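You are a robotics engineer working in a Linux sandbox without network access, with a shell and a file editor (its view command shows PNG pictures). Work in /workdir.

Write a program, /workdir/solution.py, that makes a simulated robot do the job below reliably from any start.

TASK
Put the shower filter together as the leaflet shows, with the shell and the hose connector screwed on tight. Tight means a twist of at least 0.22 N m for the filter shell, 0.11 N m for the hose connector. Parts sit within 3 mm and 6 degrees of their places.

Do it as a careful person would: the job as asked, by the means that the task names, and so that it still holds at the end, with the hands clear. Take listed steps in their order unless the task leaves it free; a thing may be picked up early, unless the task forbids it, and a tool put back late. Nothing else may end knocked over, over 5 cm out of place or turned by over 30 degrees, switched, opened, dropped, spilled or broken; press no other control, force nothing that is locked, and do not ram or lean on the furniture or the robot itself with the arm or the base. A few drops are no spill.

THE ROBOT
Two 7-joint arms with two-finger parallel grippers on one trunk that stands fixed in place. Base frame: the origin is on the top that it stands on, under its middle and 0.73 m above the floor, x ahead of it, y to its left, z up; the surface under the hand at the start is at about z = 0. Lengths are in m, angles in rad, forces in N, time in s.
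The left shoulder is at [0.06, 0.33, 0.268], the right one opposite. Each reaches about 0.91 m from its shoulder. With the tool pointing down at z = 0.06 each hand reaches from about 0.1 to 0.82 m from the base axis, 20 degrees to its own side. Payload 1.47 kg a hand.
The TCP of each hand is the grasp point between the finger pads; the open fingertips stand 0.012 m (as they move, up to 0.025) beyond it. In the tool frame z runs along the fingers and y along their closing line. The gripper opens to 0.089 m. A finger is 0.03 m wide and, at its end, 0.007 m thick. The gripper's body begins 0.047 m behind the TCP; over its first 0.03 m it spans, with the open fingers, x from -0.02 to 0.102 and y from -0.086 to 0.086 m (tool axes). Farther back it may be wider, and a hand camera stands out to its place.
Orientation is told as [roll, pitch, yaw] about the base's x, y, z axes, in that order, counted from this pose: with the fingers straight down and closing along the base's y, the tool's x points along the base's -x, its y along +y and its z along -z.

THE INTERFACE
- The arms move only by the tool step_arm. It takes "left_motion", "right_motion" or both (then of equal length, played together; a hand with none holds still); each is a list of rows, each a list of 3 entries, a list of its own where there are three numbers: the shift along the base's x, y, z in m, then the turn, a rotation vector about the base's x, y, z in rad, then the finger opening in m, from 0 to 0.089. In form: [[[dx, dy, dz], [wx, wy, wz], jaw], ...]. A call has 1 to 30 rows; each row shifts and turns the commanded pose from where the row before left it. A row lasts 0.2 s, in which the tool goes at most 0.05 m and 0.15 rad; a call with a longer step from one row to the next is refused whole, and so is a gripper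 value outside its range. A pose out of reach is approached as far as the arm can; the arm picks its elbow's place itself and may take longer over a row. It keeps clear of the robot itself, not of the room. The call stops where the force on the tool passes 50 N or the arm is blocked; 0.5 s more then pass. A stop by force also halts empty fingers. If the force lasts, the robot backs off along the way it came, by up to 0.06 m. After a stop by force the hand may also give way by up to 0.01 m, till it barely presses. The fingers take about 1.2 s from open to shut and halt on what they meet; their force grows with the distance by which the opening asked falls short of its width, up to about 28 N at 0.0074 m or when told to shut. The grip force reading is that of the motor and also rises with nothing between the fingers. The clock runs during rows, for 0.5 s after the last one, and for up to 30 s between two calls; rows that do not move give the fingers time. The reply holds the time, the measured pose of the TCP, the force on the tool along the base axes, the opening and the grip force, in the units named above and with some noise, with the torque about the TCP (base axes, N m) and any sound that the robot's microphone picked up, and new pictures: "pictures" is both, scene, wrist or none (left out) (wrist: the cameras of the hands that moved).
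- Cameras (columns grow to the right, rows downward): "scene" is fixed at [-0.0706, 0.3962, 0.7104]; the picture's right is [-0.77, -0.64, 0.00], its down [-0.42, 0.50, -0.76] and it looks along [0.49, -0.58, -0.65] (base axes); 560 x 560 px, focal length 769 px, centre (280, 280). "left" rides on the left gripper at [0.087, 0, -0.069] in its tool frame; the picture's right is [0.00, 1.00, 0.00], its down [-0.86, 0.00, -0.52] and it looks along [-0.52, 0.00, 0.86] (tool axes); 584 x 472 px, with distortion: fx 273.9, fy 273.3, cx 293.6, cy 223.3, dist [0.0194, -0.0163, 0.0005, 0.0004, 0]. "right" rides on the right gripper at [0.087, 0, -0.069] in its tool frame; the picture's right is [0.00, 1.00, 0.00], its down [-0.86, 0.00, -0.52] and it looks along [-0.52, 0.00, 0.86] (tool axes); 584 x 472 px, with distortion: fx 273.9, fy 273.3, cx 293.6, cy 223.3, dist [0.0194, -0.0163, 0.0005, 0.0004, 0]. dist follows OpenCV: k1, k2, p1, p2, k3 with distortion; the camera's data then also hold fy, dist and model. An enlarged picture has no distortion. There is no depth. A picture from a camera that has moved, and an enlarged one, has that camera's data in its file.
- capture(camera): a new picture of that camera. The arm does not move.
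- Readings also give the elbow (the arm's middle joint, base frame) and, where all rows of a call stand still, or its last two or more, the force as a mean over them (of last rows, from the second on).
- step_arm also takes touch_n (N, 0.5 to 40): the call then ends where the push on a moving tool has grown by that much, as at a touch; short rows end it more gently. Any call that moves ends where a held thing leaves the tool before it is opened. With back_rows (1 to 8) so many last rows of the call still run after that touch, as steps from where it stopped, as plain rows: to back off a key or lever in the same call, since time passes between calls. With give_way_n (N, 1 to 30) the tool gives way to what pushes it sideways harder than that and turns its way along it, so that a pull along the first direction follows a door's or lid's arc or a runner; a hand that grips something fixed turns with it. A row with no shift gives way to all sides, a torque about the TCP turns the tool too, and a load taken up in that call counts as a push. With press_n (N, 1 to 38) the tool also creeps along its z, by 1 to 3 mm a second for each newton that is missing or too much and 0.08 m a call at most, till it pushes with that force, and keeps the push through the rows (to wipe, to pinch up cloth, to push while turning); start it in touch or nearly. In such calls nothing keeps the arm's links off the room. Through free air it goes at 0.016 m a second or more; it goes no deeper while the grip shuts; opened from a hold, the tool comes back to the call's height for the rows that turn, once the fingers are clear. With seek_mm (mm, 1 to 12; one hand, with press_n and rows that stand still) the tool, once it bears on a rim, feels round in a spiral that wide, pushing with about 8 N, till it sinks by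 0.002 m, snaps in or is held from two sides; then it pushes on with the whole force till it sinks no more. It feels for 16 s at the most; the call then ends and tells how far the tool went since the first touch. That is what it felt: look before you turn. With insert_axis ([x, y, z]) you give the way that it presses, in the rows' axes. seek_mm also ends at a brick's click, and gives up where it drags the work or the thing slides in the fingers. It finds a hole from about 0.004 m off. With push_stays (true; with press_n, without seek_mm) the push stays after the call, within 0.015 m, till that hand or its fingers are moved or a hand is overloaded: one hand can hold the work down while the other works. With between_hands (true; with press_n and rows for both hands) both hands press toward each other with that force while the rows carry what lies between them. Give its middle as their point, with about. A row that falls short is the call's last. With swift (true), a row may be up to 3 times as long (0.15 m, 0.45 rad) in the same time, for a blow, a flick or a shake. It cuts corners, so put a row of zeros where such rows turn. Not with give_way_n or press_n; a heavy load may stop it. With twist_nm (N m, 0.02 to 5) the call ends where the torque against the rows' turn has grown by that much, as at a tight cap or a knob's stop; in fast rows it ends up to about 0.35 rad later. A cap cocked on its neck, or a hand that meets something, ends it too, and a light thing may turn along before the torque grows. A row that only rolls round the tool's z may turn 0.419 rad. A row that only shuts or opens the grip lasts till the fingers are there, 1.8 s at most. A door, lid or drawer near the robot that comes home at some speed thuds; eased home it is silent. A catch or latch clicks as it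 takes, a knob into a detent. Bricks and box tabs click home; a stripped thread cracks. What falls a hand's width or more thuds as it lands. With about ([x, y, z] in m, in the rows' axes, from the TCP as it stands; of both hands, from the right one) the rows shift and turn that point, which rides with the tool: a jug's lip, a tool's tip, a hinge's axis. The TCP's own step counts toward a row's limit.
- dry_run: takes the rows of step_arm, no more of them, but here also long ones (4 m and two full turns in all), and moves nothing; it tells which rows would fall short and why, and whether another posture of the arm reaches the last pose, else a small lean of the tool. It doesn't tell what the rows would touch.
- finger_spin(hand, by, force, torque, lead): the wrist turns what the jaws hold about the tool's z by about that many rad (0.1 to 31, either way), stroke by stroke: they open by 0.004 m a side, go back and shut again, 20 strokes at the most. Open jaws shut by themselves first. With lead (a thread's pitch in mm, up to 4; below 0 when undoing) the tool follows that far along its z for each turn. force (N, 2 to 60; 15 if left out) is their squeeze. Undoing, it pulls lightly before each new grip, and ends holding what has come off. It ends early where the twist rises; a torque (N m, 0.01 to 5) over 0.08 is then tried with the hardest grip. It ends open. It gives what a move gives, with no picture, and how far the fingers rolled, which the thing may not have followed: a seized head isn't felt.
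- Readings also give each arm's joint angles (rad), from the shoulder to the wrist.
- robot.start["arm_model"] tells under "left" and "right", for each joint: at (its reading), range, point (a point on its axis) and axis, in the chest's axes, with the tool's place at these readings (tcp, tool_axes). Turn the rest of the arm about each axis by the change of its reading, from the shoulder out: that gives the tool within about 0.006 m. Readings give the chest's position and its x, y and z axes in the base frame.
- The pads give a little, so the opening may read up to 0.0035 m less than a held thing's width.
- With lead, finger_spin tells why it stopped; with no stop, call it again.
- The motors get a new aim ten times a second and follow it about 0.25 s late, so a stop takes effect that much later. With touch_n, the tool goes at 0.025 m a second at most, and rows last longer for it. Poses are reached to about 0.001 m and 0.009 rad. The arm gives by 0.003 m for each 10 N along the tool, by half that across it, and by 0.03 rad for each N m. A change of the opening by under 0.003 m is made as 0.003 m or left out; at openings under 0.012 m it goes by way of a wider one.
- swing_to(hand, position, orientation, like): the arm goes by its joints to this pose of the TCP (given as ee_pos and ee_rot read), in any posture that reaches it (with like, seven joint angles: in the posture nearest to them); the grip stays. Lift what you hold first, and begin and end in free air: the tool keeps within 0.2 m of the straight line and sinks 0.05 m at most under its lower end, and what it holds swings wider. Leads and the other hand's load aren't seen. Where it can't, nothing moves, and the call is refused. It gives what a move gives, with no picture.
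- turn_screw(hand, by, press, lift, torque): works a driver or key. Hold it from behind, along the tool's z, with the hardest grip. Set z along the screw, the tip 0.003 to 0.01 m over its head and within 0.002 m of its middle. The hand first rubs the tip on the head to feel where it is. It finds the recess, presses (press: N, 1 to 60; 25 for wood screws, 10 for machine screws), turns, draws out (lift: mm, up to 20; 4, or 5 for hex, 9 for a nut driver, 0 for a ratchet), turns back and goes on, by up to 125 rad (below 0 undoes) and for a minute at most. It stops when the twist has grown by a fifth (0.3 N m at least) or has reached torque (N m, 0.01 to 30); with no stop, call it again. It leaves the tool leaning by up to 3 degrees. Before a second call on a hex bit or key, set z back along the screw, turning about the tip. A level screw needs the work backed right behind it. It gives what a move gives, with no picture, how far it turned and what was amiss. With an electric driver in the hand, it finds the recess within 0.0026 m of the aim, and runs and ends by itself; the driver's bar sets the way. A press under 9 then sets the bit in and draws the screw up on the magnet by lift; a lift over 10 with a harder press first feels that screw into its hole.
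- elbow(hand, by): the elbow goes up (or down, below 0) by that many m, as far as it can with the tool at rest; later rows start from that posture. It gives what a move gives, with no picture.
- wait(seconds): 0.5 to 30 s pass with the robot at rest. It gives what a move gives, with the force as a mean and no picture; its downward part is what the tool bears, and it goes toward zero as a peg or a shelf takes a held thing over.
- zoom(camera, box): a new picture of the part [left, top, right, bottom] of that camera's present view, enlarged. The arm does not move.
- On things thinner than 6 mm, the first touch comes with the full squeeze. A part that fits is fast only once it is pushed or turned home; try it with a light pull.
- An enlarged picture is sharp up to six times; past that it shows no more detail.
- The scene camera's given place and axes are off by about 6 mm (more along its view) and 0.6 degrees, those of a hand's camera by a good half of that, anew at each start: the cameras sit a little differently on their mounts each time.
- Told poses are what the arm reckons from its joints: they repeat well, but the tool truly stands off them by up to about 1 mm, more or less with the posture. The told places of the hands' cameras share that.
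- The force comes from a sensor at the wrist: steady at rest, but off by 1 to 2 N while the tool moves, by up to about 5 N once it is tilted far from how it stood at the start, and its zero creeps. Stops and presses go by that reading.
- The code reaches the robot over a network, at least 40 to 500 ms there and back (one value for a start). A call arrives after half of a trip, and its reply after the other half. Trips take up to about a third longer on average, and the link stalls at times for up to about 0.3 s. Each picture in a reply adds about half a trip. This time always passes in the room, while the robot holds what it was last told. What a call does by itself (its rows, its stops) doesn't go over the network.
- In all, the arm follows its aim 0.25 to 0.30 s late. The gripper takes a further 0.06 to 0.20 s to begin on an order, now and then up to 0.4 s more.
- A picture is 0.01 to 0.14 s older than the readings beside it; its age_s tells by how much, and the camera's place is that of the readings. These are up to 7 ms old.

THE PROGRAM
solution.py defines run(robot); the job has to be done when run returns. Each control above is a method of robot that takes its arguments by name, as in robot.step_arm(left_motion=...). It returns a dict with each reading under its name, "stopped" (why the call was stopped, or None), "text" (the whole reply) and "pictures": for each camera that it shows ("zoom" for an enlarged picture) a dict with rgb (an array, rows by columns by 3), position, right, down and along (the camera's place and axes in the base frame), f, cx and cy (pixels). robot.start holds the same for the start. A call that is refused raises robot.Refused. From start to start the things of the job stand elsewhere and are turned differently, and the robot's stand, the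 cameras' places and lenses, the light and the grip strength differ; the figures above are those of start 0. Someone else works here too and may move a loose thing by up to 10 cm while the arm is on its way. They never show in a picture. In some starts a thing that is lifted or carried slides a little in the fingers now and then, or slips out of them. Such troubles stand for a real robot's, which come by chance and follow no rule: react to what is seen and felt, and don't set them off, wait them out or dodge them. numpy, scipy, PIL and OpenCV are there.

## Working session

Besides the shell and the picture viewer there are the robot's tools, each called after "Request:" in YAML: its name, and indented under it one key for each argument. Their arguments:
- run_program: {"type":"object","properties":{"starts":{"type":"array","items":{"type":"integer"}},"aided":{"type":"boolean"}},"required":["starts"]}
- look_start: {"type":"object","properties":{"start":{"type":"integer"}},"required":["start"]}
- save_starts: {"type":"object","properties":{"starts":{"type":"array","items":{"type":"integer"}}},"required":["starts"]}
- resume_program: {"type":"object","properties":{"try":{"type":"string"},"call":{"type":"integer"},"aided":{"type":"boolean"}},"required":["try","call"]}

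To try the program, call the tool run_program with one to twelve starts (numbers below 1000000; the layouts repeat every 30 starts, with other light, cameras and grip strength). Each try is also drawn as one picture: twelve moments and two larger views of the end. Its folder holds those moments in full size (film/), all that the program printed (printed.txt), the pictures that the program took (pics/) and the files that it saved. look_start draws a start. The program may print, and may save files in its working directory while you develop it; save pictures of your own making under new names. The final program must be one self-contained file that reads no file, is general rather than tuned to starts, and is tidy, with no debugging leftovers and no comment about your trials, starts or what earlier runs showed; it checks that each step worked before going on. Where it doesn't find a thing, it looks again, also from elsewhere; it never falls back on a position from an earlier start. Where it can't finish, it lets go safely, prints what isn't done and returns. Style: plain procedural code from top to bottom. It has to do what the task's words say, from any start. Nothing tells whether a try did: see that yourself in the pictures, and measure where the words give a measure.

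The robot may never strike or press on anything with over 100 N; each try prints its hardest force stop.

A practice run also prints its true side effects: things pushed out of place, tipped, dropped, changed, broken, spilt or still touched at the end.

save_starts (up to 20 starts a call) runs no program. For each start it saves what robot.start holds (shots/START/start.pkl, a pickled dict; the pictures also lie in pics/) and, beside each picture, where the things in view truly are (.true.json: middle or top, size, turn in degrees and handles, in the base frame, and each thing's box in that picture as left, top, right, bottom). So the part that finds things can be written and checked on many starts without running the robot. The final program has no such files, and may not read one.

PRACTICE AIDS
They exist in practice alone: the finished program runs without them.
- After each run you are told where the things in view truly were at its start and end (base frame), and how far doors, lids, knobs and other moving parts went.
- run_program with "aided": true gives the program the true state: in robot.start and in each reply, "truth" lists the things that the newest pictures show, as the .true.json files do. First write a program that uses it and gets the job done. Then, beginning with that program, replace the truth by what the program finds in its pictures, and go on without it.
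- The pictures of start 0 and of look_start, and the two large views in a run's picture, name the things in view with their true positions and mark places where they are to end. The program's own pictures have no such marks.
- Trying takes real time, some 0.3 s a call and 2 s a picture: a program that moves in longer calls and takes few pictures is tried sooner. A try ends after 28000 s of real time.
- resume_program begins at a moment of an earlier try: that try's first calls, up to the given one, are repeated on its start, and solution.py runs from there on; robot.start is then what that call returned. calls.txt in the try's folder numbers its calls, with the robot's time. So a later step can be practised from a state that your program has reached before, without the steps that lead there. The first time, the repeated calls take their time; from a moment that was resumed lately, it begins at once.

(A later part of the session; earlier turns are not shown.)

```bash
cd /workdir && cat src/e_find.py
```

```text
# ---------------------------------------------------------------- finding things

def likeness(view, colour):
    """0 to 1 for each pixel: how much it is of this colour."""
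    if colour not in view:
        smooth = cv2.GaussianBlur(view["log"], (0, 0), 0.8)
        a, b, width = (np.array(value, np.float32) for value in COLOURS[colour])
        offset = smooth[..., [0, 2]] - smooth[..., 1:2] - a
        offset -= np.clip(offset @ (b - a) / ((b - a) @ (b - a)), 0, 1)[..., None] * (b - a)
        view[colour] = 1 / (1 + ((offset ** 2).sum(-1) / (1.7 * width) ** 2) ** 2)
    return view[colour]


def edge_maps(view, slack):
    """Edge clearness for eight directions, spread by `slack` pixels."""
    if ("edges", 0) not in view:
        gx, gy = gradients(view)
        view["edges", 0] = np.array([edge_strength(gx, gy, np.float32(np.cos(a)), np.float32(np.sin(a)), 0.05)
                                     for a in np.arange(8) * np.pi / 8])
    if ("edges", slack) not in view:
        disc = cv2.getStructuringElement(cv2.MORPH_ELLIPSE, (2 * slack + 1,) * 2)
        view["edges", slack] = np.array([cv2.dilate(cv2.blur(m, (3, 3)), disc) for m in view["edges", 0]])
    return view["edges", slack]


def rate(name, pose, views, others, shifts=np.zeros((1, 3)), slack=0.0):
    """0 to 1 for each shift of a pose: how well the part's edges and colours agree with the pictures."""
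    points, colours, outward = surface(name, pose, 0.004)
    colours[(colours == "steel") & (outward[:, 2] < 0.45)] = ""  # these faces mirror the table
    centre, sums = middle(name, pose), {}
    for view in views:
        if not in_picture(view, centre, -20):
            continue
        moved = (project(view, centre + shifts) - project(view, centre))[:, None] + 0.5
        _, pixels, normals = seen_edges(name, pose, view, others, 0.003)
        u, v = np.clip(pixels + moved, 0, view["size"] - 1).astype(int).transpose(2, 0, 1)
        ways = np.round(np.arctan2(normals[:, 1], normals[:, 0]) * 8 / np.pi).astype(int) % 8
        sums.setdefault("edge", []).append(edge_maps(view, round(slack * scale_at(view, centre)))[ways, v, u])
        seen = ((unit(camera(view)[0] - points) * outward).sum(1) > 0.3) & (colours != "")
        seen[seen] = visible(view, points[seen], {**others, name: pose})
        for colour in set(colours[seen]):
            pixels = project(view, points[seen & (colours == colour)])
            u, v = np.clip(pixels + moved, 0, view["size"] - 1).astype(int).transpose(2, 0, 1)
            sums.setdefault(colour, []).append(likeness(view, colour)[v, u])
    if len(sums) < 2:
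        return np.zeros(len(shifts))
    edges, tints = np.hstack(sums.pop("edge")), [np.hstack(values) for values in sums.values()]
    weights = [min(tint.shape[1], 30) for tint in tints]
    tint = np.exp(np.average([np.log(tint.mean(1) + 0.01) for tint in tints], 0, weights))
    likely = 0.6 if pose[1][2] < -0.6 and name not in SYMMETRIC else 1.0
    return edges.sum(1) / (edges.shape[1] + 8) * tint * likely


def support(job, points):
    """The height of the table, the board or its rails under points."""
    at, axes, half = job.boxes["rails"]
    return np.where(np.all((abs((points - at) @ axes) < half * 0.8)[..., :2], axis=-1), half[2], ground(job, points))


def resting_poses(job, name, spot):
    """The ways in which a part may rest with its middle over a spot."""
    symmetric = name in SYMMETRIC
    axes = [UP] + [direction(a, 0.35) for a in np.arange(6) * np.pi / 3] + ([] if symmetric else [-UP])
    axes += [direction(a, LYING_TILT[name]) for a in np.arange(10 if symmetric else 20) * np.pi / 10]
    axes += [direction(a, 2.6) for a in np.arange(8) * np.pi / 4] if name == "shell" else []
    spot = np.array([spot[0], spot[1], support(job, spot)])
    return [(spot + UP * rest_height(name, axis) - axis * HEIGHT[name] / 2, axis) for axis in axes]


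def search(name, poses, views, others, reach, loose=FREE):
    """The best rating and pose that can be had from these poses, shifted by up to `reach` and then fitted."""
    grid = np.arange(-round(reach / 0.003), round(reach / 0.003) + 1) * 0.003
    shifts = np.array(list(itertools.product(grid, grid, [0])))
    ratings = np.array([rate(name, pose, views, others, shifts, 0.0018) for pose in poses])
    best = 0.0, poses[0]
    for i in {0, *np.argsort(-ratings.max(1))[:4]}:
        if ratings[i].max() > max(0.6 * ratings.max(), 0.03):
            pose = poses[i][0] + shifts[ratings[i].argmax()], poses[i][1]
            near = [view for view in views if in_picture(view, middle(name, pose), -20)]
            pose = fit(name, pose, near, others, loose)
            best = max(best, (rate(name, pose, near, others)[0], pose), key=lambda entry: entry[0])
    return best


def plan_view(views, points, colour, hidden=None):
    """How much a grid of points is of a colour, as a mean over the pictures that show them."""
    total, count = np.zeros(points.shape[:2], np.float32), np.full(points.shape[:2], 1e-3, np.float32)
    for view in views:
        seen = visible(view, points.reshape(-1, 3), {}).reshape(total.shape)
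        image = likeness(view, colour).copy()
        for body in hidden or []:
            hull = cv2.convexHull(np.clip(project(view, body), -2e4, 2e4).astype(np.int32))
            cv2.fillConvexPoly(image, hull, 0)
            cv2.polylines(image, [hull], True, 0, 7)
        total += seen * sample(image, project(view, points))
        count += seen
    return total / count


def table_grid(height):
    x, y = np.mgrid[0.06:0.66:0.003, -0.72:0.72:0.003]
    return np.stack([x, y, np.full_like(x, height)], -1)


def patch(views, colour, height):
    """Middle, axes and half size of the largest patch of a colour; its y axis runs along its length."""
    points = table_grid(height)
    labels, count = ndimage.label(ndimage.binary_opening(plan_view(views, points, colour) > 0.4, iterations=2))
    if not count:
        return None
    largest = labels == 1 + np.bincount(labels.ravel())[1:].argmax()
    centre, size, degrees = cv2.minAreaRect(points[largest][:, :2].astype(np.float32))
    yaw = (np.radians(degrees + 90 * (size[0] > size[1])) + np.pi / 2) % np.pi - np.pi / 2
    return np.array([*centre, 0]), turn(UP * yaw), np.array([min(size) / 2, max(size) / 2, height])


def find_leaflet(views):
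    """The middle of the leaflet's foot and its axes: where a white strip of its width begins."""
    points = table_grid(0.0)
    white, best = plan_view(views, points, "white"), (-1.0, None)
    pivot = np.array(white.shape[::-1]) / 2
    for degrees in range(-25, 26):
        warp = cv2.getRotationMatrix2D(pivot, degrees, 1)
        strips = cv2.blur(cv2.warpAffine(white, warp, white.shape[::-1]), (round(LEAFLET[1] / 0.003), 5))
        rise = strips[5:] - strips[:-5]
        row, column = np.unravel_index(rise.argmax(), rise.shape)
        j, i = cv2.invertAffineTransform(warp) @ [column, row + 2.5, 1]
        place = points[0, 0] + 0.003 * np.array([i, j, 0]), turn(-UP * np.radians(degrees))
        best = max(best, (rise.max(), place), key=lambda entry: entry[0])
    return best[1] if best[0] > 0.25 else None


def find_furniture(job, views):
    board, cloth, leaflet = patch(views, "teal", BOARD_TOP), patch(views, "yellow", 0.015), find_leaflet(views)
    if board is None or leaflet is None or abs(board[2][:2] - BOARD_HALF).max() > 0.025:
        return False
    job.board, job.leaflet = board[:2], leaflet
    job.boxes["rails"] = board[0] + board[1] @ RAILS[0], board[1], RAILS[1]
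    if cloth is not None and cloth[2][1] > 0.03:
        job.boxes["cloth"] = cloth[0], cloth[1], cloth[2] + [0.005, 0.005, 0.035]
    return True


def likely_spots(job, name, views, others):
    """Where the part's main colour shows, other than on things that are accounted for."""
    points = table_grid(0.007 + COLOUR_HEIGHT[name])
    face = np.array([[x, y * LEAFLET[1], z] for x, z in ((0, 0), (0.15, LEAFLET[2])) for y in (-0.51, 0.51)])
    hidden = [job.leaflet[0] + face @ job.leaflet[1].T] + [surface(*body, 0.008)[0] for body in others.items()]
    heat = cv2.GaussianBlur(plan_view(views, points, MAIN_COLOUR[name], hidden), (0, 0), RADIUS[name] * 0.75 / 0.003)
    wood = ndimage.binary_opening(plan_view(views, points, "wood") > 0.4, iterations=3)
    table = cv2.fillConvexPoly(np.zeros(wood.shape, np.uint8), cv2.convexHull(cv2.findNonZero(np.uint8(wood))), 1)
    free = ndimage.binary_erosion(table, iterations=5)
    free &= np.minimum(box_distance(points, *MAST[1]), leaflet_distance(job, points) + 0.01) > 0.015
    for arm in job.arm.values():
        free &= np.linalg.norm((points - arm.point[0])[..., :2], axis=-1) > 0.1
    peaks = free & (heat == ndimage.maximum_filter(heat, 11)) & (heat > 0.02)
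    return points[peaks][np.argsort(-heat[peaks])[:6]]


def nearest_view(views, point):
    return min(views, key=lambda view: np.linalg.norm(camera(view)[0] - point) - in_picture(view, point, 45))


def guesses_on_table(job, name, views, others):
    """Rating, pose and name for each place on the table where a part may be."""
    for spot in likely_spots(job, name, views, others):
        view = nearest_view(views, spot)
        poses = [along_ray(view, (spot - axis * COLOUR_HEIGHT[name], axis), foot[2])
                 for foot, axis in resting_poses(job, name, spot)]
        rating, pose = search(name, poses, [view], others, 0.027, RESTING)
        low = support(job, middle(name, pose)) + rest_height(name, pose[1]) - pose[1][2] * HEIGHT[name] / 2
        yield rating, along_ray(view, pose, low), name


def find_parts(job, views, found):
    """Add to `found` the parts that the pictures show; of two that claim one place, the likelier gets it."""
    cup, loose, ratings = STAGES[job.stage], ORDER[job.stage:], dict.fromkeys(found, 1.0)
    for group in (STAGES[job.stage:job.stage + 2] + ["cartridge", "shell"], ["ring", "strainer", "connector"]):
        names = [name for name in group if (cup not in found if name in STAGES else name in loose and name not in found)]
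        guesses = [guess for name in names for guess in guesses_on_table(job, name, views, found)]
        for rating, pose, name in sorted(guesses, key=lambda guess: -guess[0]):
            apart = all(np.hypot(*(middle(name, pose) - middle(*body))[:2]) > 0.03 for body in found.items())
            name = cup if name in STAGES else name
            if rating > SEEN and apart and name not in found:
                found[name], ratings[name] = pose, rating
    if loose and cup in found:
        name, foot = loose[0], found[cup][0]
        others = {other: pose for other, pose in found.items() if other != name}
        rating, pose = search(name, poses_on_cup(name, foot), [nearest_view(views, foot)], others, 0.009, RESTING)
        if rating > ratings.get(name, SEEN):
            found[name] = pose


def along_ray(view, pose, height):
    """A pose slid along the line of sight till its foot is at this height."""
    ray = pose[0] - camera(view)[0]
    return pose[0] + ray * (height - pose[0][2]) / ray[2], pose[1]


def poses_on_cup(name, foot):
    """The ways in which a part may sit on the cup: home, too high or cocked."""
    axes = [UP] + [direction(a, 0.27) for a in np.arange(8) * np.pi / 4]
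    return [(foot + UP * (SEAT[name] + HEIGHT[name] / 2 + high) - axis * HEIGHT[name] / 2, axis)
            for high in (0, 0.009, 0.02, 0.032, 0.048) for axis in (axes if high else [UP])]


def survey(job):
    """Look over the table with both hands, from other places if need be, and find all that is not yet fitted."""
    wanted, found = [STAGES[job.stage]] + ORDER[job.stage:], {}
    for x, y, z, bearing in STATIONS + job.setbacks % 3 * np.array([-0.015, 0.025, -0.015, 0.1]):
        hands = sorted(SIDE, key=lambda hand: SIDE[hand] * tool_of(job, hand)[0][1])
        hands = [hand for hand in hands if travel(job, hand, [tool_down([x, SIDE[hand] * y, z], SIDE[hand] * bearing)])]
        views = []
        for hand in hands:
            grip(job, hand, OPEN)
            views += [zoom(job, hand, box) for box in ([0, 0, 330, 280], [254, 0, 584, 280])]
        if not job.boxes and not find_furniture(job, views):
            continue
        find_parts(job, views, found)
        job.parts.update(found)
        if len(found) == len(wanted):
            break
    job.parts = found
    for name in wanted[:2]:
        if name not in found:
            raise Setback(f"the {name} is not to be seen")


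def besides(job, name):
    """All other parts, held or not."""
    held = {job.held[hand][0]: carried(job, hand) for hand in SIDE if job.held[hand]}
    return {other: pose for other, pose in {**job.parts, **held}.items() if other != name}


def stands(pose):
    return angle(pose[1], UP) < 0.06 and pose[0][2] < 0.022


def on_cup(job, name):
    foot, axis = job.parts.get(STAGES[job.stage], (UP, -UP))
    near = np.hypot(*(middle(name, job.parts[name]) - foot)[:2]) < 0.015
    return near and angle(axis, UP) < 0.4 and [name] == ORDER[job.stage:][:1]


def refine(job, name, poses, views, reach):
    """Rating and pose of a part near known poses; a standing part is put level on what it stands on."""
    rating, pose = search(name, poses, views, besides(job, name), reach)
    if name in SYMMETRIC and pose[1][2] < 0:
        pose = pose[0] + pose[1] * HEIGHT[name], -pose[1]
    if stands(pose):
        tops = support(job, pose[0] + 0.008 * np.array([direction(a) for a in np.arange(6)]))
        pose = along_ray(views[0], (pose[0], UP), tops[abs(tops - pose[0][2]).argmin()])
        pose = fit(name, pose, views, besides(job, name), LEVEL)[0], UP
    return rating, pose


def examine(job, hand, name):
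    """Measure a part from where the hand is, with a second look from beside if it does not stand plainly."""
    centre = middle(name, job.parts[name])
    views = [look(job, hand, centre, 0.07)]
    fitted = on_cup(job, name)
    poses = poses_on_cup(name, cup_of(job)[0]) if fitted else resting_poses(job, name, centre)
    rating, pose = refine(job, name, [poses[0], job.parts[name]], views, 0.015)
    if rating < CLEAR or not stands(pose):
        here = job.aim[hand]
        asides = [shifted(here, here[1][:, 1] * side + UP * 0.02) for side in (0.06, -0.06)]
        aside = max(asides, key=lambda tool: hand_clearance(job, tool, job.jaw[hand]))
        if hand_clearance(job, aside, job.jaw[hand]) > 0.01 and not job.held[hand]:
            move(job, hand, aside)
            views.append(look(job, hand, centre, 0.07))
            move(job, hand, here)
        rating, pose = refine(job, name, [pose] + poses, views, 0.009 if fitted else 0.027)
    if rating < SEEN:
        raise Setback(f"the {name} is not where it was seen")
    job.parts[name] = pose


def examine_neighbours(job, hand, name):
    near = [other for other, pose in besides(job, name).items() if np.linalg.norm(pose[0] - job.parts[name][0]) < 0.14]
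    views = [zoom(job, hand, [60, 0, 524, 380])] if near else []
    for other in near:
        rating, pose = refine(job, other, [job.parts[other]], views, 0.015)
        if rating > CLEAR and stands(pose):
            job.parts[other] = pose


def calibrate(job, hand):
    """Find how a hand's camera sits on its mount, from looks at one standing part from all round."""
    def fitness(name):
        foot, axis = job.parts[name]
        doubt = (angle(axis, UP) > 0.15) + (abs(board_margin(job, foot)) < 0.02) + (name == "connector") / 2
        return doubt + np.linalg.norm(foot - [0.27, SIDE[hand] * 0.1, 0])

    name = min(job.parts, key=fitness)
    foot, views, poses = job.parts[name][0], [], []
    park(job, OTHER[hand])
    for bearing, ahead, aside, high in ((-1.3, 0, 0, 0.24), (-0.4, 0.04, 0.06, 0.15), (0.6, -0.03, -0.05, 0.16),
                                        (1.6, 0.03, 0, 0.14), (2.7, 0, 0.04, 0.2), (2.9, 0, -0.04, 0.14)):
        tool = tool_down(foot + UP * high, -SIDE[hand] * bearing)
        if travel(job, hand, [shifted(tool, tool[1] @ [ahead, aside, 0])]):
            view = look(job, hand, middle(name, job.parts[name]), 0.06)
            rating, pose = refine(job, name, [(foot, UP)], [view], 0.018)
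            if rating < SEEN:
                raise Setback(f"the {name} is not where it was seen")
            views.append(view)
            poses.append(pose)
    if len(views) < 3:
        raise Setback(f"the {hand} hand cannot look round the {name}")
    pose = np.mean([pose[0] for pose in poses], 0), unit(np.mean([pose[1] for pose in poses], 0))
    if stands(pose):
        pose = np.array([*pose[0][:2], support(job, pose[0])]), UP
    reaches = 0.004, 0.004, 0.003, 0.002, 0.0015, 0.001, 0.0007, 0.0005, 0.0005
    pose = fit(name, pose, views, besides(job, name), LEVEL if stands(pose) else FREE, job.mount[hand], reaches)
    if min(rate(name, pose, [view], besides(job, name), slack=0.0007)[0] for view in views) < SEEN:
        job.mount[hand][:] = 0
        raise Setback(f"the looks at the {name} do not agree")
    job.parts[name] = pose
```

```bash
cd /workdir && cat src/c_arm.py src/d_move.py
```

```text
# ---------------------------------------------------------------- arm model and clearance

def load_arm(start, hand):
    told = {key: np.array(value, float) for key, value in start["arm_model"][hand].items()}
    chest, axes = np.array(start["chest position"]), np.array(start["chest axes"])
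    tool = told["tool_axes"] @ axes
    return SimpleNamespace(at=told["at"], low=told["range"][:, 0], high=told["range"][:, 1],
                           point=chest + told["point"] @ axes, axis=unit(told["axis"] @ axes),
                           tcp=chest + told["tcp"] @ axes, rot=frame(tool[2], tool[0]))


def forward(arm, joints):
    """For rows of joint angles: TCP, tool axes, joint points and joint axes."""
    rot, shift = np.tile(np.eye(3), (len(joints), 1, 1)), np.zeros((len(joints), 3))
    points, axes = [], []
    for point, axis, by in zip(arm.point, arm.axis, (joints - arm.at).T[..., None, None]):
        points.append(rot @ point + shift)
        axes.append(rot @ axis)
        skew = np.array([[0, -axis[2], axis[1]], [axis[2], 0, -axis[0]], [-axis[1], axis[0], 0]])
        rot = rot @ (np.eye(3) + np.sin(by) * skew + (1 - np.cos(by)) * (skew @ skew))
        shift = points[-1] - rot @ point
    return rot @ arm.tcp + shift, rot @ arm.rot, np.stack(points, 1), np.stack(axes, 1)


def solve(arm, joints, tool, rounds, relax=0.0):
    """Move rows of joint angles to a tool pose; `relax` draws them away from their ends. Also gives the misses."""
    for i in range(rounds):
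        position, rot, points, axes = forward(arm, joints)
        miss = np.hstack([tool[0] - position, turn_vector(tool[1] @ rot.swapaxes(1, 2))])[..., None]
        jacobian = np.concatenate([np.cross(axes, position[:, None] - points), axes], 2).swapaxes(1, 2)
        inverse = jacobian.swapaxes(1, 2) @ np.linalg.inv(jacobian @ jacobian.swapaxes(1, 2) + 2e-4 * np.eye(6))
        away = np.clip(joints, arm.low + 0.5, arm.high - 0.5) - joints - joints * [0, 0, 0.1, 0, 0, 0, 0]
        free = (relax * (i < rounds - 4) * away)[..., None]
        change = (free + inverse @ (miss - jacobian @ free))[..., 0]
        joints = np.clip(joints + change / np.maximum(1, abs(change).max(1, keepdims=True) / 0.4), arm.low, arm.high)
    return joints, abs(miss).max((1, 2))


def between(a, b, share):
    """The tool pose that lies this share of the straight way from a to b."""
    return a[0] + (b[0] - a[0]) * share, turn(turn_vector(b[1] @ a[1].T) * share) @ a[1]


def beads(a, b):
    """A row of balls (x, y, z, radius) from ball a to ball b."""
    return np.linspace(a, b, 2 + int(np.linalg.norm(np.subtract(a, b)[:3]) / a[3] / 1.2))


def block(low, high, radius):
    """Balls that fill a box."""
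    grid = [np.linspace(a + radius, b - radius, int((b - a) / radius / 1.8 + 0.8)) for a, b in zip(low, high)]
    return np.array(list(itertools.product(*grid, [radius])))


def hand_balls(jaw):
    """The fingers, their links, the body with its back box, and the camera, in the tool frame."""
    half, tip = jaw / 2, fingertip(jaw)
    knuckle = [0, 0.049 + 0.33 * jaw, -0.045 - 0.15 * jaw, 0.009]
    side = np.vstack([block([-0.016, half, tip - 0.038], [0.016, half + 0.007, tip], 0.0035),
                      beads([0, half + 0.008, tip - 0.015, 0.007], [0, half + 0.008, tip - 0.035, 0.007]),
                      beads([-0.008, half + 0.011, tip - 0.041, 0.007], [0.008, half + 0.011, tip - 0.041, 0.007]),
                      beads([0, half + 0.014, tip - 0.044, 0.008], knuckle), beads(knuckle, [0, 0.045, -0.078, 0.009]),
                      beads([0, 0.034, -0.066, 0.023], [0, 0.02, -0.13, 0.036])])
    return np.vstack([side, side * [1, -1, 1, 1], block([-0.022, -0.048, -0.062], [0.022, 0.048, -0.046], 0.008),
                      beads([0, 0, -0.07, 0.024], [0, 0, -0.18, 0.043]),
                      block([-0.057, -0.018, -0.121], [-0.045, 0.018, -0.077], 0.006),
                      beads([0.08, 0, -0.087, 0.008], [0.038, 0, -0.122, 0.008]),
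                      block([-0.014, -0.014, -0.024], [0.014, 0.014, 0], 0.006) @ CAMERA_TILT + CAMERA_PLACE])


def arm_balls(arm, joints, carried):
    """For rows of joint angles: balls round the links, and the `carried` balls of the tool frame, in the room."""
    position, rot, points, axes = forward(arm, joints)
    shoulder, elbow, wrist = points[:, 1], points[:, 3], points[:, 5]
    forearm = wrist + axes[:, 4] * ((elbow - wrist) * axes[:, 4]).sum(1, keepdims=True)
    centres, radii = [], []
    for a, b, sizes in ((shoulder * [1, 1, 0.1], shoulder, [0.075, 0.065, 0.075, 0.11]),
                        (shoulder, points[:, 2], [0.1, 0.08, 0.075, 0.075]), (elbow, forearm, [0.095, 0.08]),
                        (forearm, wrist, [0.07, 0.06, 0.055, 0.05, 0.05, 0.06, 0.075]),
                        (position - rot[..., 2] * 0.25, position - rot[..., 2] * 0.21, [0.06, 0.05])):
        centres += list(np.linspace(a, b, len(sizes)))
        radii += sizes
    centres = np.concatenate([np.stack(centres, 1), position[:, None] + carried[:, :3] @ rot.swapaxes(1, 2)], 1)
    return centres, np.r_[radii, carried[:, 3]]


def box_distance(points, low, high):
    outside = np.maximum(low - points, points - high)
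    return np.linalg.norm(np.maximum(outside, 0), axis=-1) + np.minimum(outside.max(-1), 0)


def board_margin(job, points):
    """How far inside the board's edge points lie."""
    return (BOARD_HALF - abs((points - job.board[0]) @ job.board[1])[..., :2]).min(-1)


def ground(job, points):
    return np.where(board_margin(job, points) > 0, BOARD_TOP, 0.0)


def leaflet_distance(job, points):
    local = (points - job.leaflet[0]) @ job.leaflet[1]
    return np.maximum(box_distance(local, LEAFLET * [0, -0.5, 0], LEAFLET * [1, 0.5, 1]), local @ [-0.883, 0, 0.47])


def room_distance(job, points, skip=()):
    """Distance of points from everything but the arms, the ground and the things named in `skip`."""
    gap = np.minimum.reduce([box_distance(points, *box) for box in MAST] + [leaflet_distance(job, points) - 0.002])
    low = points[..., 2] < 0.22
    near, lows = points[low], [gap[low]]
    lows += [part_distance(name, pose, near) for name, pose in job.parts.items() if name not in skip]
    lows += [box_distance((near - at) @ axes, -half, half) for name, (at, axes, half) in job.boxes.items()
             if name not in skip]
    gap[low] = np.minimum.reduce(lows)
    return gap


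def clearance(job, centres, radii, skip=()):
    """The least room that sets of balls have; the ground's height is known well, so it needs less of it."""
    floor = np.where(board_margin(job, centres) > -radii - 0.004, BOARD_TOP, 0.0)
    return np.minimum(room_distance(job, centres, skip) - radii, 2 * (centres[..., 2] - radii - floor)).min(-1)


def hand_clearance(job, tool, jaw, skip=()):
    balls = hand_balls(jaw)
    return clearance(job, tool[0] + balls[:, :3] @ tool[1].T, balls[:, 3], skip)


def arm_clearance(job, hand, joints, carried, skip=()):
    """The least room of an arm at rows of joint angles, toward the room, its own base and the other arm."""
    centres, radii = arm_balls(job.arm[hand], joints, carried)
    other = OTHER[hand]
    fixed, sizes = arm_balls(job.arm[other], joints_of(job, other)[None], tool_balls(job, other))
    gaps = clearance(job, centres[:, 4:], radii[4:], skip)
    for i, balls in enumerate(centres):
        gaps[i] = min(gaps[i], (cdist(balls, fixed[0]) - radii[:, None] - sizes).min(),
                      (cdist(balls[15:], balls[:4]) - radii[15:, None] - radii[:4]).min() + 0.03)
    return gaps


def tool_balls(job, hand):
    """The hand at its present opening, with what it holds."""
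    balls = hand_balls(reading(job, hand, "gripper_width"))
    if job.held[hand]:
        points = surface(*job.held[hand], 0.012)[0]
        balls = np.vstack([balls, np.column_stack([points, np.full(len(points), 0.003)])])
    return balls


def postures(job, hand, tools):
    """Joint angles for the first tool pose from which the arm can run through the others; the best come first."""
    arm, now = job.arm[hand], joints_of(job, hand)
    out = tools[0][0] - arm.point[0]
    upright = np.array([np.arctan2(out[1], out[0]) * arm.axis[0, 2], 0, 0, 2.2, 0, 1, 0])
    seeds = upright + np.random.default_rng(0).uniform(-1, 1, (48, 7)) * [1.5, 1, 1.2, 0.4, 2.8, 0.5, 3]
    seeds[:3] = upright + np.outer([-2, 0, 2], np.eye(7)[6])
    first, miss = solve(arm, np.vstack([now, seeds]), tools[0], 45, 0.3)
    first = first[miss < 0.001]
    if not len(first):
        return first
    joints, merit = first, np.full(len(first), np.inf)
    for a, b in zip(tools[:1] + tools, tools):
        count = 1 + int(max(np.linalg.norm(b[0] - a[0]) / 0.06, np.linalg.norm(turn_vector(b[1] @ a[1].T)) / 0.25))
        for i in range(count):
            joints, miss = solve(arm, joints, between(a, b, (i + 1) / count), 5)
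            play = np.minimum(joints - arm.low, arm.high - joints).min(1)
            room = arm_clearance(job, hand, joints, np.zeros((0, 4)))
            ease = 6 * np.minimum(play, 0.3) + 30 * np.minimum(room, 0.04) + 2 * np.minimum(abs(joints[:, 5]), 0.4)
            merit = np.minimum(merit, np.where((miss < 0.001) & (play > 0.08) & (room > 0.008) & (joints[:, 3] > 0.85),
                                               ease, -np.inf))
    merit -= 0.4 * abs(first[:, 2]) + 0.1 * abs(first[:, 4]) + 0.05 * abs(first - now).sum(1)
    order = np.argsort(-merit)
    return first[order[np.isfinite(merit[order])]]


def detours(arm, ends, side):
    """Ways between two postures: the direct one, then lifted and drawn-in ones, then ones that stray from these."""
    yield ends
    places, rng = forward(arm, ends)[0], np.random.default_rng(0)
    count = 3 + int(abs(ends[1] - ends[0]).max() / 1.2)
    for stray, height, inward in itertools.product((0, 0.4, 0.6, 0.8, 1.0), (0.0, 0.18, 0.24, 0.3, 0.38), (0, 0.6, 1)):
        stops, line = np.linspace(*ends, count), np.linspace(*places, count)
        line[:, 2] = np.maximum(line[:, 2], height)
        line[1:-1, :2] += inward * ([0.34, side * 0.22] - line[1:-1, :2]) + stray * rng.uniform(-0.1, 0.1, 2)
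        stops[1:-1] += stray * rng.uniform(-1, 1, 7)
        way = np.vstack([ends[0], solve(arm, stops, (line, forward(arm, stops)[1]), 12)[0], ends[1]])
        yield np.clip(way, np.minimum(arm.low + 0.08, ends.min(0)), np.maximum(arm.high - 0.08, ends.max(0)))


def route(job, hand, goal):
    """Joint angles to pass through on a free way to `goal`, or None."""
    arm, carried = job.arm[hand], tool_balls(job, hand)
    ends = np.array([joints_of(job, hand), goal])
    places = forward(arm, ends)[0]
    need = np.minimum(arm_clearance(job, hand, ends, carried) - 0.002, 0.02)
    for way in detours(arm, ends, SIDE[hand]):
        fine = np.vstack([np.linspace(a, b, 2 + int(abs(b - a).max() / 0.07)) for a, b in zip(way, way[1:])])
        wanted = np.minimum((need + 0.2 * cdist(forward(arm, fine)[0], places)).min(1), 0.02)
        if all(np.all(arm_clearance(job, hand, fine[i::4], carried) >= wanted[i::4]) for i in range(min(4, len(fine)))):
            return way
    return None


# ---------------------------------------------------------------- moving

def reading(job, hand, name):
    return job.reply[f"{hand}_{name}"]


def joints_of(job, hand):
    return np.array(reading(job, hand, "joint angles"))


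def tool_of(job, hand):
    rot = Rotation.from_euler("xyz", reading(job, hand, "ee_rot")).as_matrix() @ TOOL_DOWN
    return np.array(reading(job, hand, "ee_pos")), rot


def shifted(tool, by):
    return tool[0] + by, tool[1]


def step(job, hand, shift=(0, 0, 0), spin=(0, 0, 0), rows=1, **options):
    """Shift and turn a hand in equal rows, keeping track of its commanded pose. Tells why it stopped, if it did."""
    row = [(np.array(shift) / rows).tolist(), (np.array(spin) / rows).tolist(), float(job.jaw[hand])]
    job.reply = job.robot.step_arm(**{f"{hand}_motion": [row] * rows}, **options)
    tool, force = tool_of(job, hand), np.array(reading(job, hand, "wrist_force"))
    job.aim[hand] = job.aim[hand][0] + shift, turn(spin) @ job.aim[hand][1]
    if "press_n" in options:
        job.aim[hand] = shifted(tool, -UP * GIVE * force[2])
    elif job.reply["stopped"] or np.linalg.norm(job.aim[hand][0] - tool[0]) > 0.0015 + GIVE * np.linalg.norm(force):
        job.aim[hand] = tool
    return job.reply["stopped"]


def move(job, hand, tool, pace=0.02, **options):
    """Go straight to a tool pose, `pace` metres a row."""
    shift, spin = tool[0] - job.aim[hand][0], turn_vector(tool[1] @ job.aim[hand][1].T)
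    rows = 1 + int(max(np.linalg.norm(shift) / pace, np.linalg.norm(spin) / 0.14))
    stopped = step(job, hand, shift, spin, min(rows, 30), **options)
    if stopped and "left the tool" in job.reply["text"] and not job.held[hand]:
        return move(job, hand, tool, pace, **options)
    return stopped


def grip(job, hand, jaw):
    job.jaw[hand] = jaw
    step(job, hand)
    return reading(job, hand, "gripper_width")


def swing(job, hand, joints, depth=0):
    """Go by the joints, in as many legs as it takes for each to be nearly straight."""
    line = np.linspace(joints_of(job, hand), joints, 9)
    places, rots = forward(job.arm[hand], line)[:2]
    bow = abs(places - np.linspace(places[0], places[-1], 9)).max()
    if depth > 2 or (bow < 0.12 and places[:, 2].min() > places[[0, -1], 2].min() - 0.03):
        try:
            job.reply = job.robot.swing_to(hand=hand, position=places[-1].tolist(), like=joints.tolist(),
                                           orientation=Rotation.from_matrix(rots[-1] @ TOOL_DOWN).as_euler("xyz").tolist())
            job.aim[hand] = tool_of(job, hand) if job.reply["stopped"] else (places[-1], rots[-1])
            if job.reply["stopped"]:
                raise Setback(f"the {hand} arm was stopped on its way")
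            return
        except job.robot.Refused:
            if depth > 2:
                raise Setback(f"the {hand} arm cannot go the way planned") from None
    swing(job, hand, line[4], depth + 1)
    swing(job, hand, joints, depth + 1)


def travel(job, hand, tools):
    """Bring a hand by a free way to the first tool pose, ready to run through the others. False if there is none."""
    for goal in postures(job, hand, tools)[:12:3]:
        way = route(job, hand, goal)
        if way is not None:
            for a, b in zip(way, way[1:]):
                if abs(b - a).max() > 0.01:
                    swing(job, hand, b)
            return True
    return False


def tool_down(position, bearing):
    """The tool pointing down, its camera on the side given by `bearing`."""
    return np.array(position, float), frame(-UP, direction(bearing))


def park(job, hand):
    tool = tool_down([0.33, SIDE[hand] * 0.52, 0.33], SIDE[hand] * 0.6)
    if np.linalg.norm(tool_of(job, hand)[0] - tool[0]) > 0.02 and not travel(job, hand, [tool]):
        raise Setback(f"the {hand} arm has no free way to the side")


def look(job, hand, point, radius):
    """An enlarged picture of the surroundings of a point by a hand's camera."""
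    tool = tool_of(job, hand)
    x, y, z = ((point - tool[0]) @ tool[1] - CAMERA_PLACE[:3]) @ CAMERA_TILT[:3, :3].T
    at, half = np.array([293, 223]) + 274 * np.array([y, -x]) / max(z, 0.03), 274 * radius / max(z, 0.03)
    box = np.clip([at - [1.2 * half, half], at + [1.2 * half, half]], 0, [584, 472]).astype(int)
    if min(box[1] - box[0]) < 30:
        raise Setback(f"the {hand} camera does not have its work in view")
    return zoom(job, hand, box.ravel().tolist())


def zoom(job, hand, box):
    picture = job.robot.zoom(camera=hand, box=box)["pictures"]["zoom"]
    return make_view(picture, tool_of(job, hand), reading(job, hand, "gripper_width"), job.mount[hand])
```

```bash
cd /workdir && cat src/f_steps.py
```

```text
# ---------------------------------------------------------------- taking and setting down

def cup_of(job):
    return job.parts[STAGES[job.stage]]


def carried(job, hand):
    """The pose in the room of what a hand holds."""
    position, rot = tool_of(job, hand)
    foot, axis = job.held[hand][1]
    return position + rot @ foot, rot @ axis


def note_hold(job, hand, name, pose):
    position, rot = tool_of(job, hand)
    job.held[hand] = name, ((pose[0] - position) @ rot, pose[1] @ rot)


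def tool_for(job, hand, pose, bearing):
    """The tool pose that brings the held part to a pose, with the closing line across `bearing`."""
    foot, axis = job.held[hand][1]
    rot = frame(pose[1], direction(bearing - np.pi / 2)) @ frame(axis, [0, 1, 0]).T
    return pose[0] - rot @ foot, rot


def backed(tool, by):
    return shifted(tool, -by * tool[1][:, 2])


def turn_between(a, b):
    return float(np.linalg.norm(turn_vector(a[1] @ b[1].T)))


def loose_jaw(name):
    """The opening at which the fingers pass a part; the ring is taken from within."""
    return 0.02 if name == "ring" else WIDTH[name] + 0.014


def grasp(name, pose, bearing, lean=0.0, corner=0):
    """The tool pose that grips a part across its axis, in the pads' middle or, with `corner` 1 or -1, at their edge."""
    across = direction(bearing - np.pi / 2)
    rot = frame(-pose[1], np.cross(across, -pose[1])) @ turn([0, lean, 0])
    depth = min(GRASP_DEPTH[name], 0.005) if corner else GRASP_DEPTH[name]
    point = pose[0] + pose[1] * (GRASP_HEIGHT[name] - 0.003 * abs(corner))
    return point - rot @ [0.009 * corner, 0, fingertip(WIDTH[name]) - depth], rot


def free_grasps(job, hand, name, loyalty):
    """Ways to a grasp of a part that touch nothing else, straight ones first; `loyalty` favours the present turn."""
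    pose, ranked = job.parts[name], []
    lying = abs(pose[1][2]) < 0.7
    bearings = np.arctan2(pose[1][1], pose[1][0]) + np.arange(0, 2 * np.pi, np.pi if lying else np.pi / 12)
    balls = hand_balls(loose_jaw(name))
    sizes = [0.0] if name == "ring" else np.arange(0, 2.5, 0.15)
    for size in sizes:
        for bearing, lean, corner in itertools.product(bearings, {size, -size}, (0, 1, -1) if size else [0]):
            tool = grasp(name, pose, bearing, lean, corner)
            centres = np.array([backed(tool, by)[0] + balls[:, :3] @ tool[1].T for by in np.linspace(0, HOVER, 6)])
            room = min(clearance(job, centres, balls[:, 3], [name]).min(), 0.016)
            if room > 0.001 and (part_distance(name, pose, centres) - balls[:, 3]).min() > 0:
                merit = 25 * room - size - 0.3 * abs(corner) - 0.35 * (lean > 0) + 0.3 * (lean == 0)
                ranked.append((merit - loyalty * turn_between(tool, job.aim[hand]), [backed(tool, HOVER), tool]))
        ranked.sort(key=lambda entry: entry[0])
        while ranked and (ranked[-1][0] > 0.2 - size or size == sizes[-1]):
            yield ranked.pop()[1]


def reach_first(job, hand, choices):
    """Travel to the first of several runs of tool poses that the arm can make, and give that run."""
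    for tools in itertools.islice(choices, 120):
        if travel(job, hand, tools):
            return tools
    raise Setback(f"the {hand} hand finds no free way to its work")


def close_on(job, hand, name, tool):
    """Feel the way to a grasp and grip the part."""
    if move(job, hand, tool, 0.005, touch_n=4):
        raise Setback(f"the fingers met something on their way to the {name}")
    if name == "ring":
        for jaw in np.linspace(0.026, WIDTH[name], 3):
            grip(job, hand, jaw)
    elif abs(grip(job, hand, 0) - WIDTH[name]) > 0.004:
        raise Setback(f"the fingers did not close on the {name}")


def take(job, name):
    """Lift a part with the hand that is better placed for it, and give that hand."""
    hand = "left" if job.parts[name][0][1] > (0.15, -0.15)[job.setbacks % 3 == 2] else "right"
    park(job, OTHER[hand])
    if not job.mount[hand].any():
        calibrate(job, hand)
    grip(job, hand, loose_jaw(name))
    reach_first(job, hand, free_grasps(job, hand, name, 0.03))
    examine(job, hand, name)
    examine_neighbours(job, hand, name)
    _, tool = reach_first(job, hand, free_grasps(job, hand, name, 0.1))
    close_on(job, hand, name, tool)
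    note_hold(job, hand, name, job.parts.pop(name))
    if step(job, hand, UP * 0.05, rows=7):
        raise Setback(f"the {name} did not come up with the hand")
    check_hold(job, hand)
    return hand


def check_hold(job, hand):
    """See that a hand still has its part, and where it has slid to."""
    name, pose = job.held[hand][0], carried(job, hand)
    rot, pinch = tool_of(job, hand)[1], pose[0] + pose[1] * GRASP_HEIGHT[name]
    turns = [turn(rot[:, 1] * by) for by in (0, 0.15, -0.15, 0.3, -0.3)]
    poses = [(pinch + by @ (pose[0] - pinch) - UP * down, by @ pose[1]) for by in turns for down in (0, 0.005)]
    rating, seen = search(name, poses, [look(job, hand, middle(name, pose), 0.055)], {}, 0.003)
    if rating < SEEN:
        raise Setback(f"the {name} is not in the hand as it should be")
    slid = np.linalg.norm(seen[0] - pose[0]) + 0.02 * angle(seen[1], pose[1])
    if slid > (0.006 if name == "ring" else 0.002):
        note_hold(job, hand, name, seen)


def withdraw(job, hand):
    """Back off along the fingers, and upward if they lean, till the hand is clear."""
    tool = job.aim[hand]
    way = unit(0.3 * UP - tool[1][:, 2])
    tools = [shifted(tool, way * by) for by in np.arange(0, 0.13, 0.01)]
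    move(job, hand, max(tools, key=lambda there: min(hand_clearance(job, there, job.jaw[hand]), 0.025)), 0.012)


def release(job, hand):
    name = job.held[hand][0]
    job.parts[name], job.held[hand] = carried(job, hand), None
    grip(job, hand, loose_jaw(name))
    withdraw(job, hand)


def holder(foot, bearing):
    """The left hand's way to its grip round the cup, from the side and a little from above."""
    rot = frame(direction(bearing, 1.92), UP)
    tool = foot + UP * 0.026 - rot[:, 2] * 0.011, rot
    return [shifted(backed(tool, 0.06), UP * 0.03), backed(tool, 0.045), tool]


def site_room(job, foot, skip):
    """The room that the holding hand has at a site of the cup, for each of its bearings."""
    balls = hand_balls(OPEN)
    centres = [[at + balls[:, :3] @ rot.T for at, rot in holder(foot, bearing)] for bearing in HOLD_BEARINGS]
    return dict(zip(HOLD_BEARINGS, (room_distance(job, np.array(centres), skip) - balls[:, 3]).min((1, 2))))


def site_merit(job, name, foot):
    """How well a spot suits a part; for the cup it is below 0 where the work cannot be done."""
    gap = room_distance(job, foot + np.outer([0.005, 0.03, 0.06], UP), [name]).min() - RADIUS[name]
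    merit = min(gap - 0.022, 0.04, board_margin(job, foot) - 0.04)
    if name in STAGES:
        room = max(site_room(job, foot, [name] + ORDER[:-1]).values())
        return min(merit, -3 * box_distance(foot[:2], *SITE), room - 0.01)
    return merit - 0.03 * np.linalg.norm(foot - [0.3, 0, 0])


def set_down(job, hand):
    """Stand the held part on a free spot of the board, or lay it there if this grip cannot stand it up."""
    name, ranked = job.held[hand][0], []
    grid = itertools.product(np.arange(-0.09, 0.1, 0.015), np.arange(-0.2, 0.21, 0.02), [BOARD_TOP])
    spots = sorted(job.board[0] + np.array(list(grid)) @ job.board[1].T, key=lambda spot: -site_merit(job, name, spot))
    for size in (0, 0.2, 0.4, LYING_TILT[name]):
        for i, tilt, bearing in itertools.product((0, 4, 12), {size, -size}, np.arange(12) * np.pi / 6):
            axis = direction(bearing, tilt)
            tool = tool_for(job, hand, (spots[i] + UP * rest_height(name, axis) - axis * HEIGHT[name] / 2, axis), bearing)
            room = min(hand_clearance(job, backed(tool, by), loose_jaw(name)) for by in (0, 0.03))
            if room > 0.001:
                ranked.append((25 * min(room, 0.016) - 5 * size - 0.03 * i - 0.1 * turn_between(tool, job.aim[hand]), tool))
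    ranked.sort(key=lambda entry: -entry[0])
    _, tool = reach_first(job, hand, [[shifted(tool, UP * 0.05), tool] for _, tool in ranked])
    sink = np.clip(hand_clearance(job, tool, WIDTH[name]) / 2 - 0.0005, 0, 0.003)
    move(job, hand, shifted(tool, -UP * sink), 0.002, touch_n=2.5)
    release(job, hand)


def set_cup(job):
    """See to it that the cup stands where both hands can work on it."""
    name = STAGES[job.stage]
    for _ in range(4):
        foot, axis = cup_of(job)
        if angle(axis, UP) < 0.4 and site_merit(job, name, foot * [1, 1, 0] + UP * BOARD_TOP) > 0:
            return
        hand = take(job, name)
        set_down(job, hand)
        examine(job, hand, name)
    raise Setback("the cup does not stand where it can be worked on")


def fetch(job, name):
    """Get a part into a hand along the fingers, standing it up first if need be, and give that hand."""
    for _ in range(4):
        hand = take(job, name)
        if angle(job.held[hand][1][1], -UP) < 0.12:
            return hand
        set_down(job, hand)
        examine(job, hand, name)
    raise Setback(f"the {name} cannot be gripped straight")


# ---------------------------------------------------------------- fitting

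def bearing_of(tool):
    """The side on which a tool that points downward has its camera, or the way in which a lying one points."""
    return np.arctan2(tool[1][1, 1], tool[1][0, 1]) + np.pi / 2


def bearings_near(job, hand):
    """Bearings all round, the nearest to the hand's present one first."""
    return bearing_of(job.aim[hand]) + np.array([0, 1, -1, 2, -2, 3, -3, 4]) * np.pi / 4


def turned(tool, by):
    """The poses on a tool's way as it screws down by this angle."""
    return [(tool[0], turn(-UP * by * share) @ tool[1]) for share in (0, 0.5, 1)]


def entered(job, name, pose):
    """Whether a part has found its way into or onto the cup, and only has to go down."""
    offset = pose[0] - cup_of(job)[0]
    return np.hypot(*offset[:2]) < 0.009 and 0.015 < offset[2] < ENTERED[name]


def put_on(job, hand, name):
    """Lower the held part onto the cup, start its thread if it has one, and let go."""
    def way(bearing):
        foot = cup_of(job)[0]
        top = HEIGHT[STAGES[job.stage]]
        over, low = (tool_for(job, hand, (foot + UP * z, UP), bearing) for z in (top + 0.02, LOWERED[name]))
        return [shifted(over, direction(bearing) * -0.05), over, *turned(low, LONG_STROKE * (name in TWIST))]

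    bearings = [bearing for bearing in bearings_near(job, hand)
                if hand_clearance(job, way(bearing)[2], loose_jaw(name), STAGES) > 0.005]
    reach_first(job, hand, map(way, bearings))
    check_hold(job, hand)
    examine(job, hand, STAGES[job.stage])
    if not stands(cup_of(job)) or angle(job.held[hand][1][1], -UP) > 0.2:
        raise Setback(f"the {name} cannot be set straight on the cup")
    _, over, low, *_ = way(bearing_of(job.aim[hand]))
    if move(job, hand, over, 0.01):
        raise Setback(f"the {name} did not arrive over the cup")
    if not move(job, hand, low, 0.002, touch_n=2.5):
        examine(job, hand, STAGES[job.stage])
    for spiral in (3, 4, 6):
        if (carried(job, hand)[0] - cup_of(job)[0])[2] > ENTERED[name] and name != "ring":
            step(job, hand, rows=3, press_n=10, seek_mm=spiral, insert_axis=[0, 0, -1])
    if not entered(job, name, carried(job, hand)):
        raise Setback(f"the {name} does not go onto the cup")
    if name in TWIST:
        to_axis = carried(job, hand)[0] - tool_of(job, hand)[0]
        step(job, hand, spin=-UP * LONG_STROKE, rows=30, press_n=5, twist_nm=0.08, insert_axis=[0, 0, -1],
             about=to_axis.tolist())
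    release(job, hand)


def come_over(job, name, bearings, stroke=0.0):
    """Bring the right hand over the part on the cup, with room to turn by `stroke`, and give its bearing."""
    foot = cup_of(job)[0]
    top = max(HEIGHT[STAGES[job.stage]], (job.parts[name][0] - foot)[2] + HEIGHT[name])
    reach_first(job, "right", [[tool_down(foot + UP * (top + 0.05), bearing),
                                *turned(tool_down(foot + UP * (top - 0.02), bearing), stroke)] for bearing in bearings])
    return bearing_of(job.aim["right"])


def above_seat(job, name):
    """Look at the part on the cup, and tell how far its highest side is above its place."""
    if name not in TWIST:
        examine(job, "right", STAGES[job.stage])
    examine(job, "right", name)
    foot, axis = job.parts[name]
    if not on_cup(job, name):
        raise Setback(f"the {name} is not on the cup")
    if name in TWIST:
        job.parts[STAGES[job.stage]] = np.array([*foot[:2], cup_of(job)[0][2]]), UP
    return (foot - cup_of(job)[0])[2] + RADIUS[name] * np.hypot(*axis[:2]) - SEAT[name]


def press_on(job, name, jaw, force, level):
    """Press on the part on the cup with the fingertips, and tell how far over a level of the cup they end."""
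    foot, bearing = cup_of(job)[0], bearing_of(job.aim["right"])
    top = middle(name, job.parts[name])[2] + rest_height(name, -job.parts[name][1]) - foot[2]
    near, deep = (tool_down(foot + UP * (z + fingertip(jaw)), bearing) for z in (max(top, 0.056) + 0.005, level - 0.004))
    move(job, "right", tool_down([*foot[:2], max(job.aim["right"][0][2], near[0][2])], bearing))
    grip(job, "right", jaw)
    if not move(job, "right", near, 0.005, touch_n=3):
        move(job, "right", deep, 0.001, touch_n=4)
    step(job, "right", rows=10, press_n=force)
    return tool_of(job, "right")[0][2] - fingertip(jaw) - foot[2] - level


def press_home(job, name):
    """Push the strainer or the cartridge down onto its seat."""
    come_over(job, name, bearings_near(job, "right"))
    above_seat(job, name)
    for force in (12, 24, 38):
        if press_on(job, name, 0.02 * (name == "cartridge"), force, SEAT[name] + HEIGHT[name]) < 0.0015:
            return
    raise Setback(f"the {name} does not go down onto its seat")


def seat_ring(job):
    """Push the ring over the cup's rim, one finger on its high side, and down the neck onto the shoulder."""
    come_over(job, "ring", bearings_near(job, "right"))
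    for force in (6, 9, 12, 15):
        if above_seat(job, "ring") < 0.0025:
            return
        x, y = job.parts["ring"][1][:2]
        across = np.arctan2(y, x) + np.array([0.5, -0.5]) * np.pi
        come_over(job, "ring", sorted(across, key=lambda bearing: -np.cos(bearing - bearing_of(job.aim["right"]))))
        if press_on(job, "ring", 0.05, force, HEIGHT["cup"]) < 0.003:
            press_on(job, "ring", 0.055, 4, SEAT["ring"] + HEIGHT["ring"])
        withdraw(job, "right")
    raise Setback("the ring does not go down onto the shoulder")


def grip_on_cup(job, name):
    tool = grasp(name, (job.parts[name][0], UP), bearing_of(job.aim["right"]))
    grip(job, "right", loose_jaw(name))
    move(job, "right", shifted(tool, UP * (job.aim["right"][0] - tool[0])))
    close_on(job, "right", name, tool)


def turn_back(job, name, bearing):
    """Open the right hand, turn it back to a bearing and grip again."""
    back = (bearing - bearing_of(job.aim["right"]) + 0.5) % (2 * np.pi) - 0.5
    grip(job, "right", loose_jaw(name))
    step(job, "right", spin=UP * back, rows=1 + int(abs(back) / 0.148))
    close_on(job, "right", name, grasp(name, job.parts[name], bearing))


def run_down(job, name):
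    """Turn a part down its thread in long strokes till it sinks no more; the cup's own friction holds against that."""
    bearing = come_over(job, name, bearings_near(job, "right"), LONG_STROKE)
    left = above_seat(job, name)
    grip_on_cup(job, name)
    for _ in range(10):
        before = tool_of(job, "right")[0]
        step(job, "right", spin=-UP * LONG_STROKE, rows=30, press_n=4, twist_nm=0.09)
        sunk = (before - tool_of(job, "right")[0])[2]
        left -= sunk
        if sunk < 0.0004 and left < 0.004:
            break
        if sunk < 0.0002 and not job.reply["stopped"]:
            step(job, "right", rows=3, press_n=8, seek_mm=4)
            job.parts[name] = job.parts[name][0] + (tool_of(job, "right")[0] - before) * [1, 1, 0], UP
        job.parts[name] = job.parts[name][0] - UP * sunk, UP
        turn_back(job, name, bearing)
    grip(job, "right", loose_jaw(name))
    withdraw(job, "right")
    if above_seat(job, name) > 0.0035:
        raise Setback(f"the {name} does not run down its thread")


def hold_cup(job, name):
    foot = cup_of(job)[0]
    rooms = site_room(job, foot, STAGES + [name])
    bearings = sorted(rooms, key=lambda bearing: -min(rooms[bearing], 0.012))
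    park(job, "right")
    grip(job, "left", OPEN)
    _, near, hold = reach_first(job, "left", [holder(foot, bearing) for bearing in bearings if rooms[bearing] > 0])
    if move(job, "left", near, 0.005, touch_n=4):
        raise Setback("the left hand met something on its way to the cup")
    close_on(job, "left", "cup", hold)


def tighten(job, name):
    """With the cup in the left hand, turn the part on in small steps till the twist stays well over what is asked."""
    away = bearing_of(job.aim["left"])
    bearing = come_over(job, name, away + SHORT_STROKE * np.array([0.5, 1, 0, 1.5, -0.5]), SHORT_STROKE)
    above_seat(job, name)
    zero = reading(job, "right", "moment")[2]
    grip_on_cup(job, name)
    twists, reached = [0.0, 0.0], 0.0
    while reached < TWIST[name] and len(twists) < 70:
        if turn_between(tool_down(UP, bearing), job.aim["right"]) > SHORT_STROKE - 0.04:
            turn_back(job, name, bearing)
        missing = TWIST[name] - max(twists[-1], 0)
        step(job, "right", spin=-UP * (missing > 0) * (0.012 + missing / STIFFNESS))
        twists.append(reading(job, "right", "moment")[2] - zero)
        reached = max(reached, np.median(twists[-3:]))
    grip(job, "right", loose_jaw(name))
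    if reached < 1.25 * TIGHT[name]:
        raise Setback(f"the {name} does not get tight")
    print(f"The {name} is tightened with {reached:.2f} N m.")


def add_part(job, name):
    """Fit the next part; it may already be on the cup from an earlier attempt."""
    if not on_cup(job, name):
        set_cup(job)
    if not entered(job, name, job.parts[name]):
        put_on(job, fetch(job, name), name)
    park(job, "left")
    if name in TWIST:
        run_down(job, name)
        hold_cup(job, name)
        tighten(job, name)
    elif name == "ring":
        seat_ring(job)
    else:
        press_home(job, name)
    del job.parts[name]
    job.parts[STAGES[job.stage + 1]] = job.parts.pop(STAGES[job.stage])
    job.stage += 1
    withdraw(job, "right")
    if name in TWIST:
        park(job, "right")
        grip(job, "left", OPEN)
        withdraw(job, "left")


# ---------------------------------------------------------------- the job

def new_job(robot):
    start, unseen = robot.start, (np.array([9.0, 0, 0]), np.eye(3))
    job = SimpleNamespace(robot=robot, reply=start, stage=0, setbacks=0, done=False, parts={}, boxes={}, board=unseen,
                          leaflet=unseen, held=dict.fromkeys(SIDE), jaw=dict.fromkeys(SIDE, OPEN),
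                          arm={hand: load_arm(start, hand) for hand in SIDE}, mount={hand: np.zeros(6) for hand in SIDE})
    job.aim = {hand: tool_of(job, hand) for hand in SIDE}
    return job


def let_go(job):
    """Put down what the hands carry, open them and draw them back, the upper one first."""
    for hand in sorted(SIDE, key=lambda hand: -tool_of(job, hand)[0][2]):
        width = reading(job, hand, "gripper_width")
        if job.held[hand] and width > 0.005:
            step(job, hand, UP * max(0.0, 0.2 - job.aim[hand][0][2]), rows=15)
            set_down(job, hand)
        else:
            job.held[hand] = None
            grip(job, hand, min(width + 0.014, OPEN) if job.jaw[hand] == 0 else job.jaw[hand])
            withdraw(job, hand)


def work(job):
    survey(job)
    if not job.mount["right"].any():
        calibrate(job, "right")
    for name in ORDER[job.stage:]:
        if name not in job.parts:
            survey(job)
        add_part(job, name)
    survey(job)
    if angle(cup_of(job)[1], UP) > 0.4:
        set_cup(job)
    job.done = True


def run(robot):
    job = new_job(robot)
    while not job.done and job.setbacks < MOST_SETBACKS:
        try:
            let_go(job)
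            work(job)
        except (Setback, robot.Refused) as setback:
            job.setbacks += 1
            print(f"Trying again: {setback}.")
    try:
        let_go(job)
        for hand in SIDE:
            park(job, hand)
    except (Setback, robot.Refused) as setback:
        print(f"The hands are not back at the sides: {setback}.")
    if job.stage < len(ORDER):
        print("Not fitted:", ", ".join(ORDER[job.stage:]))
    else:
        print("The filter is put together.")
```

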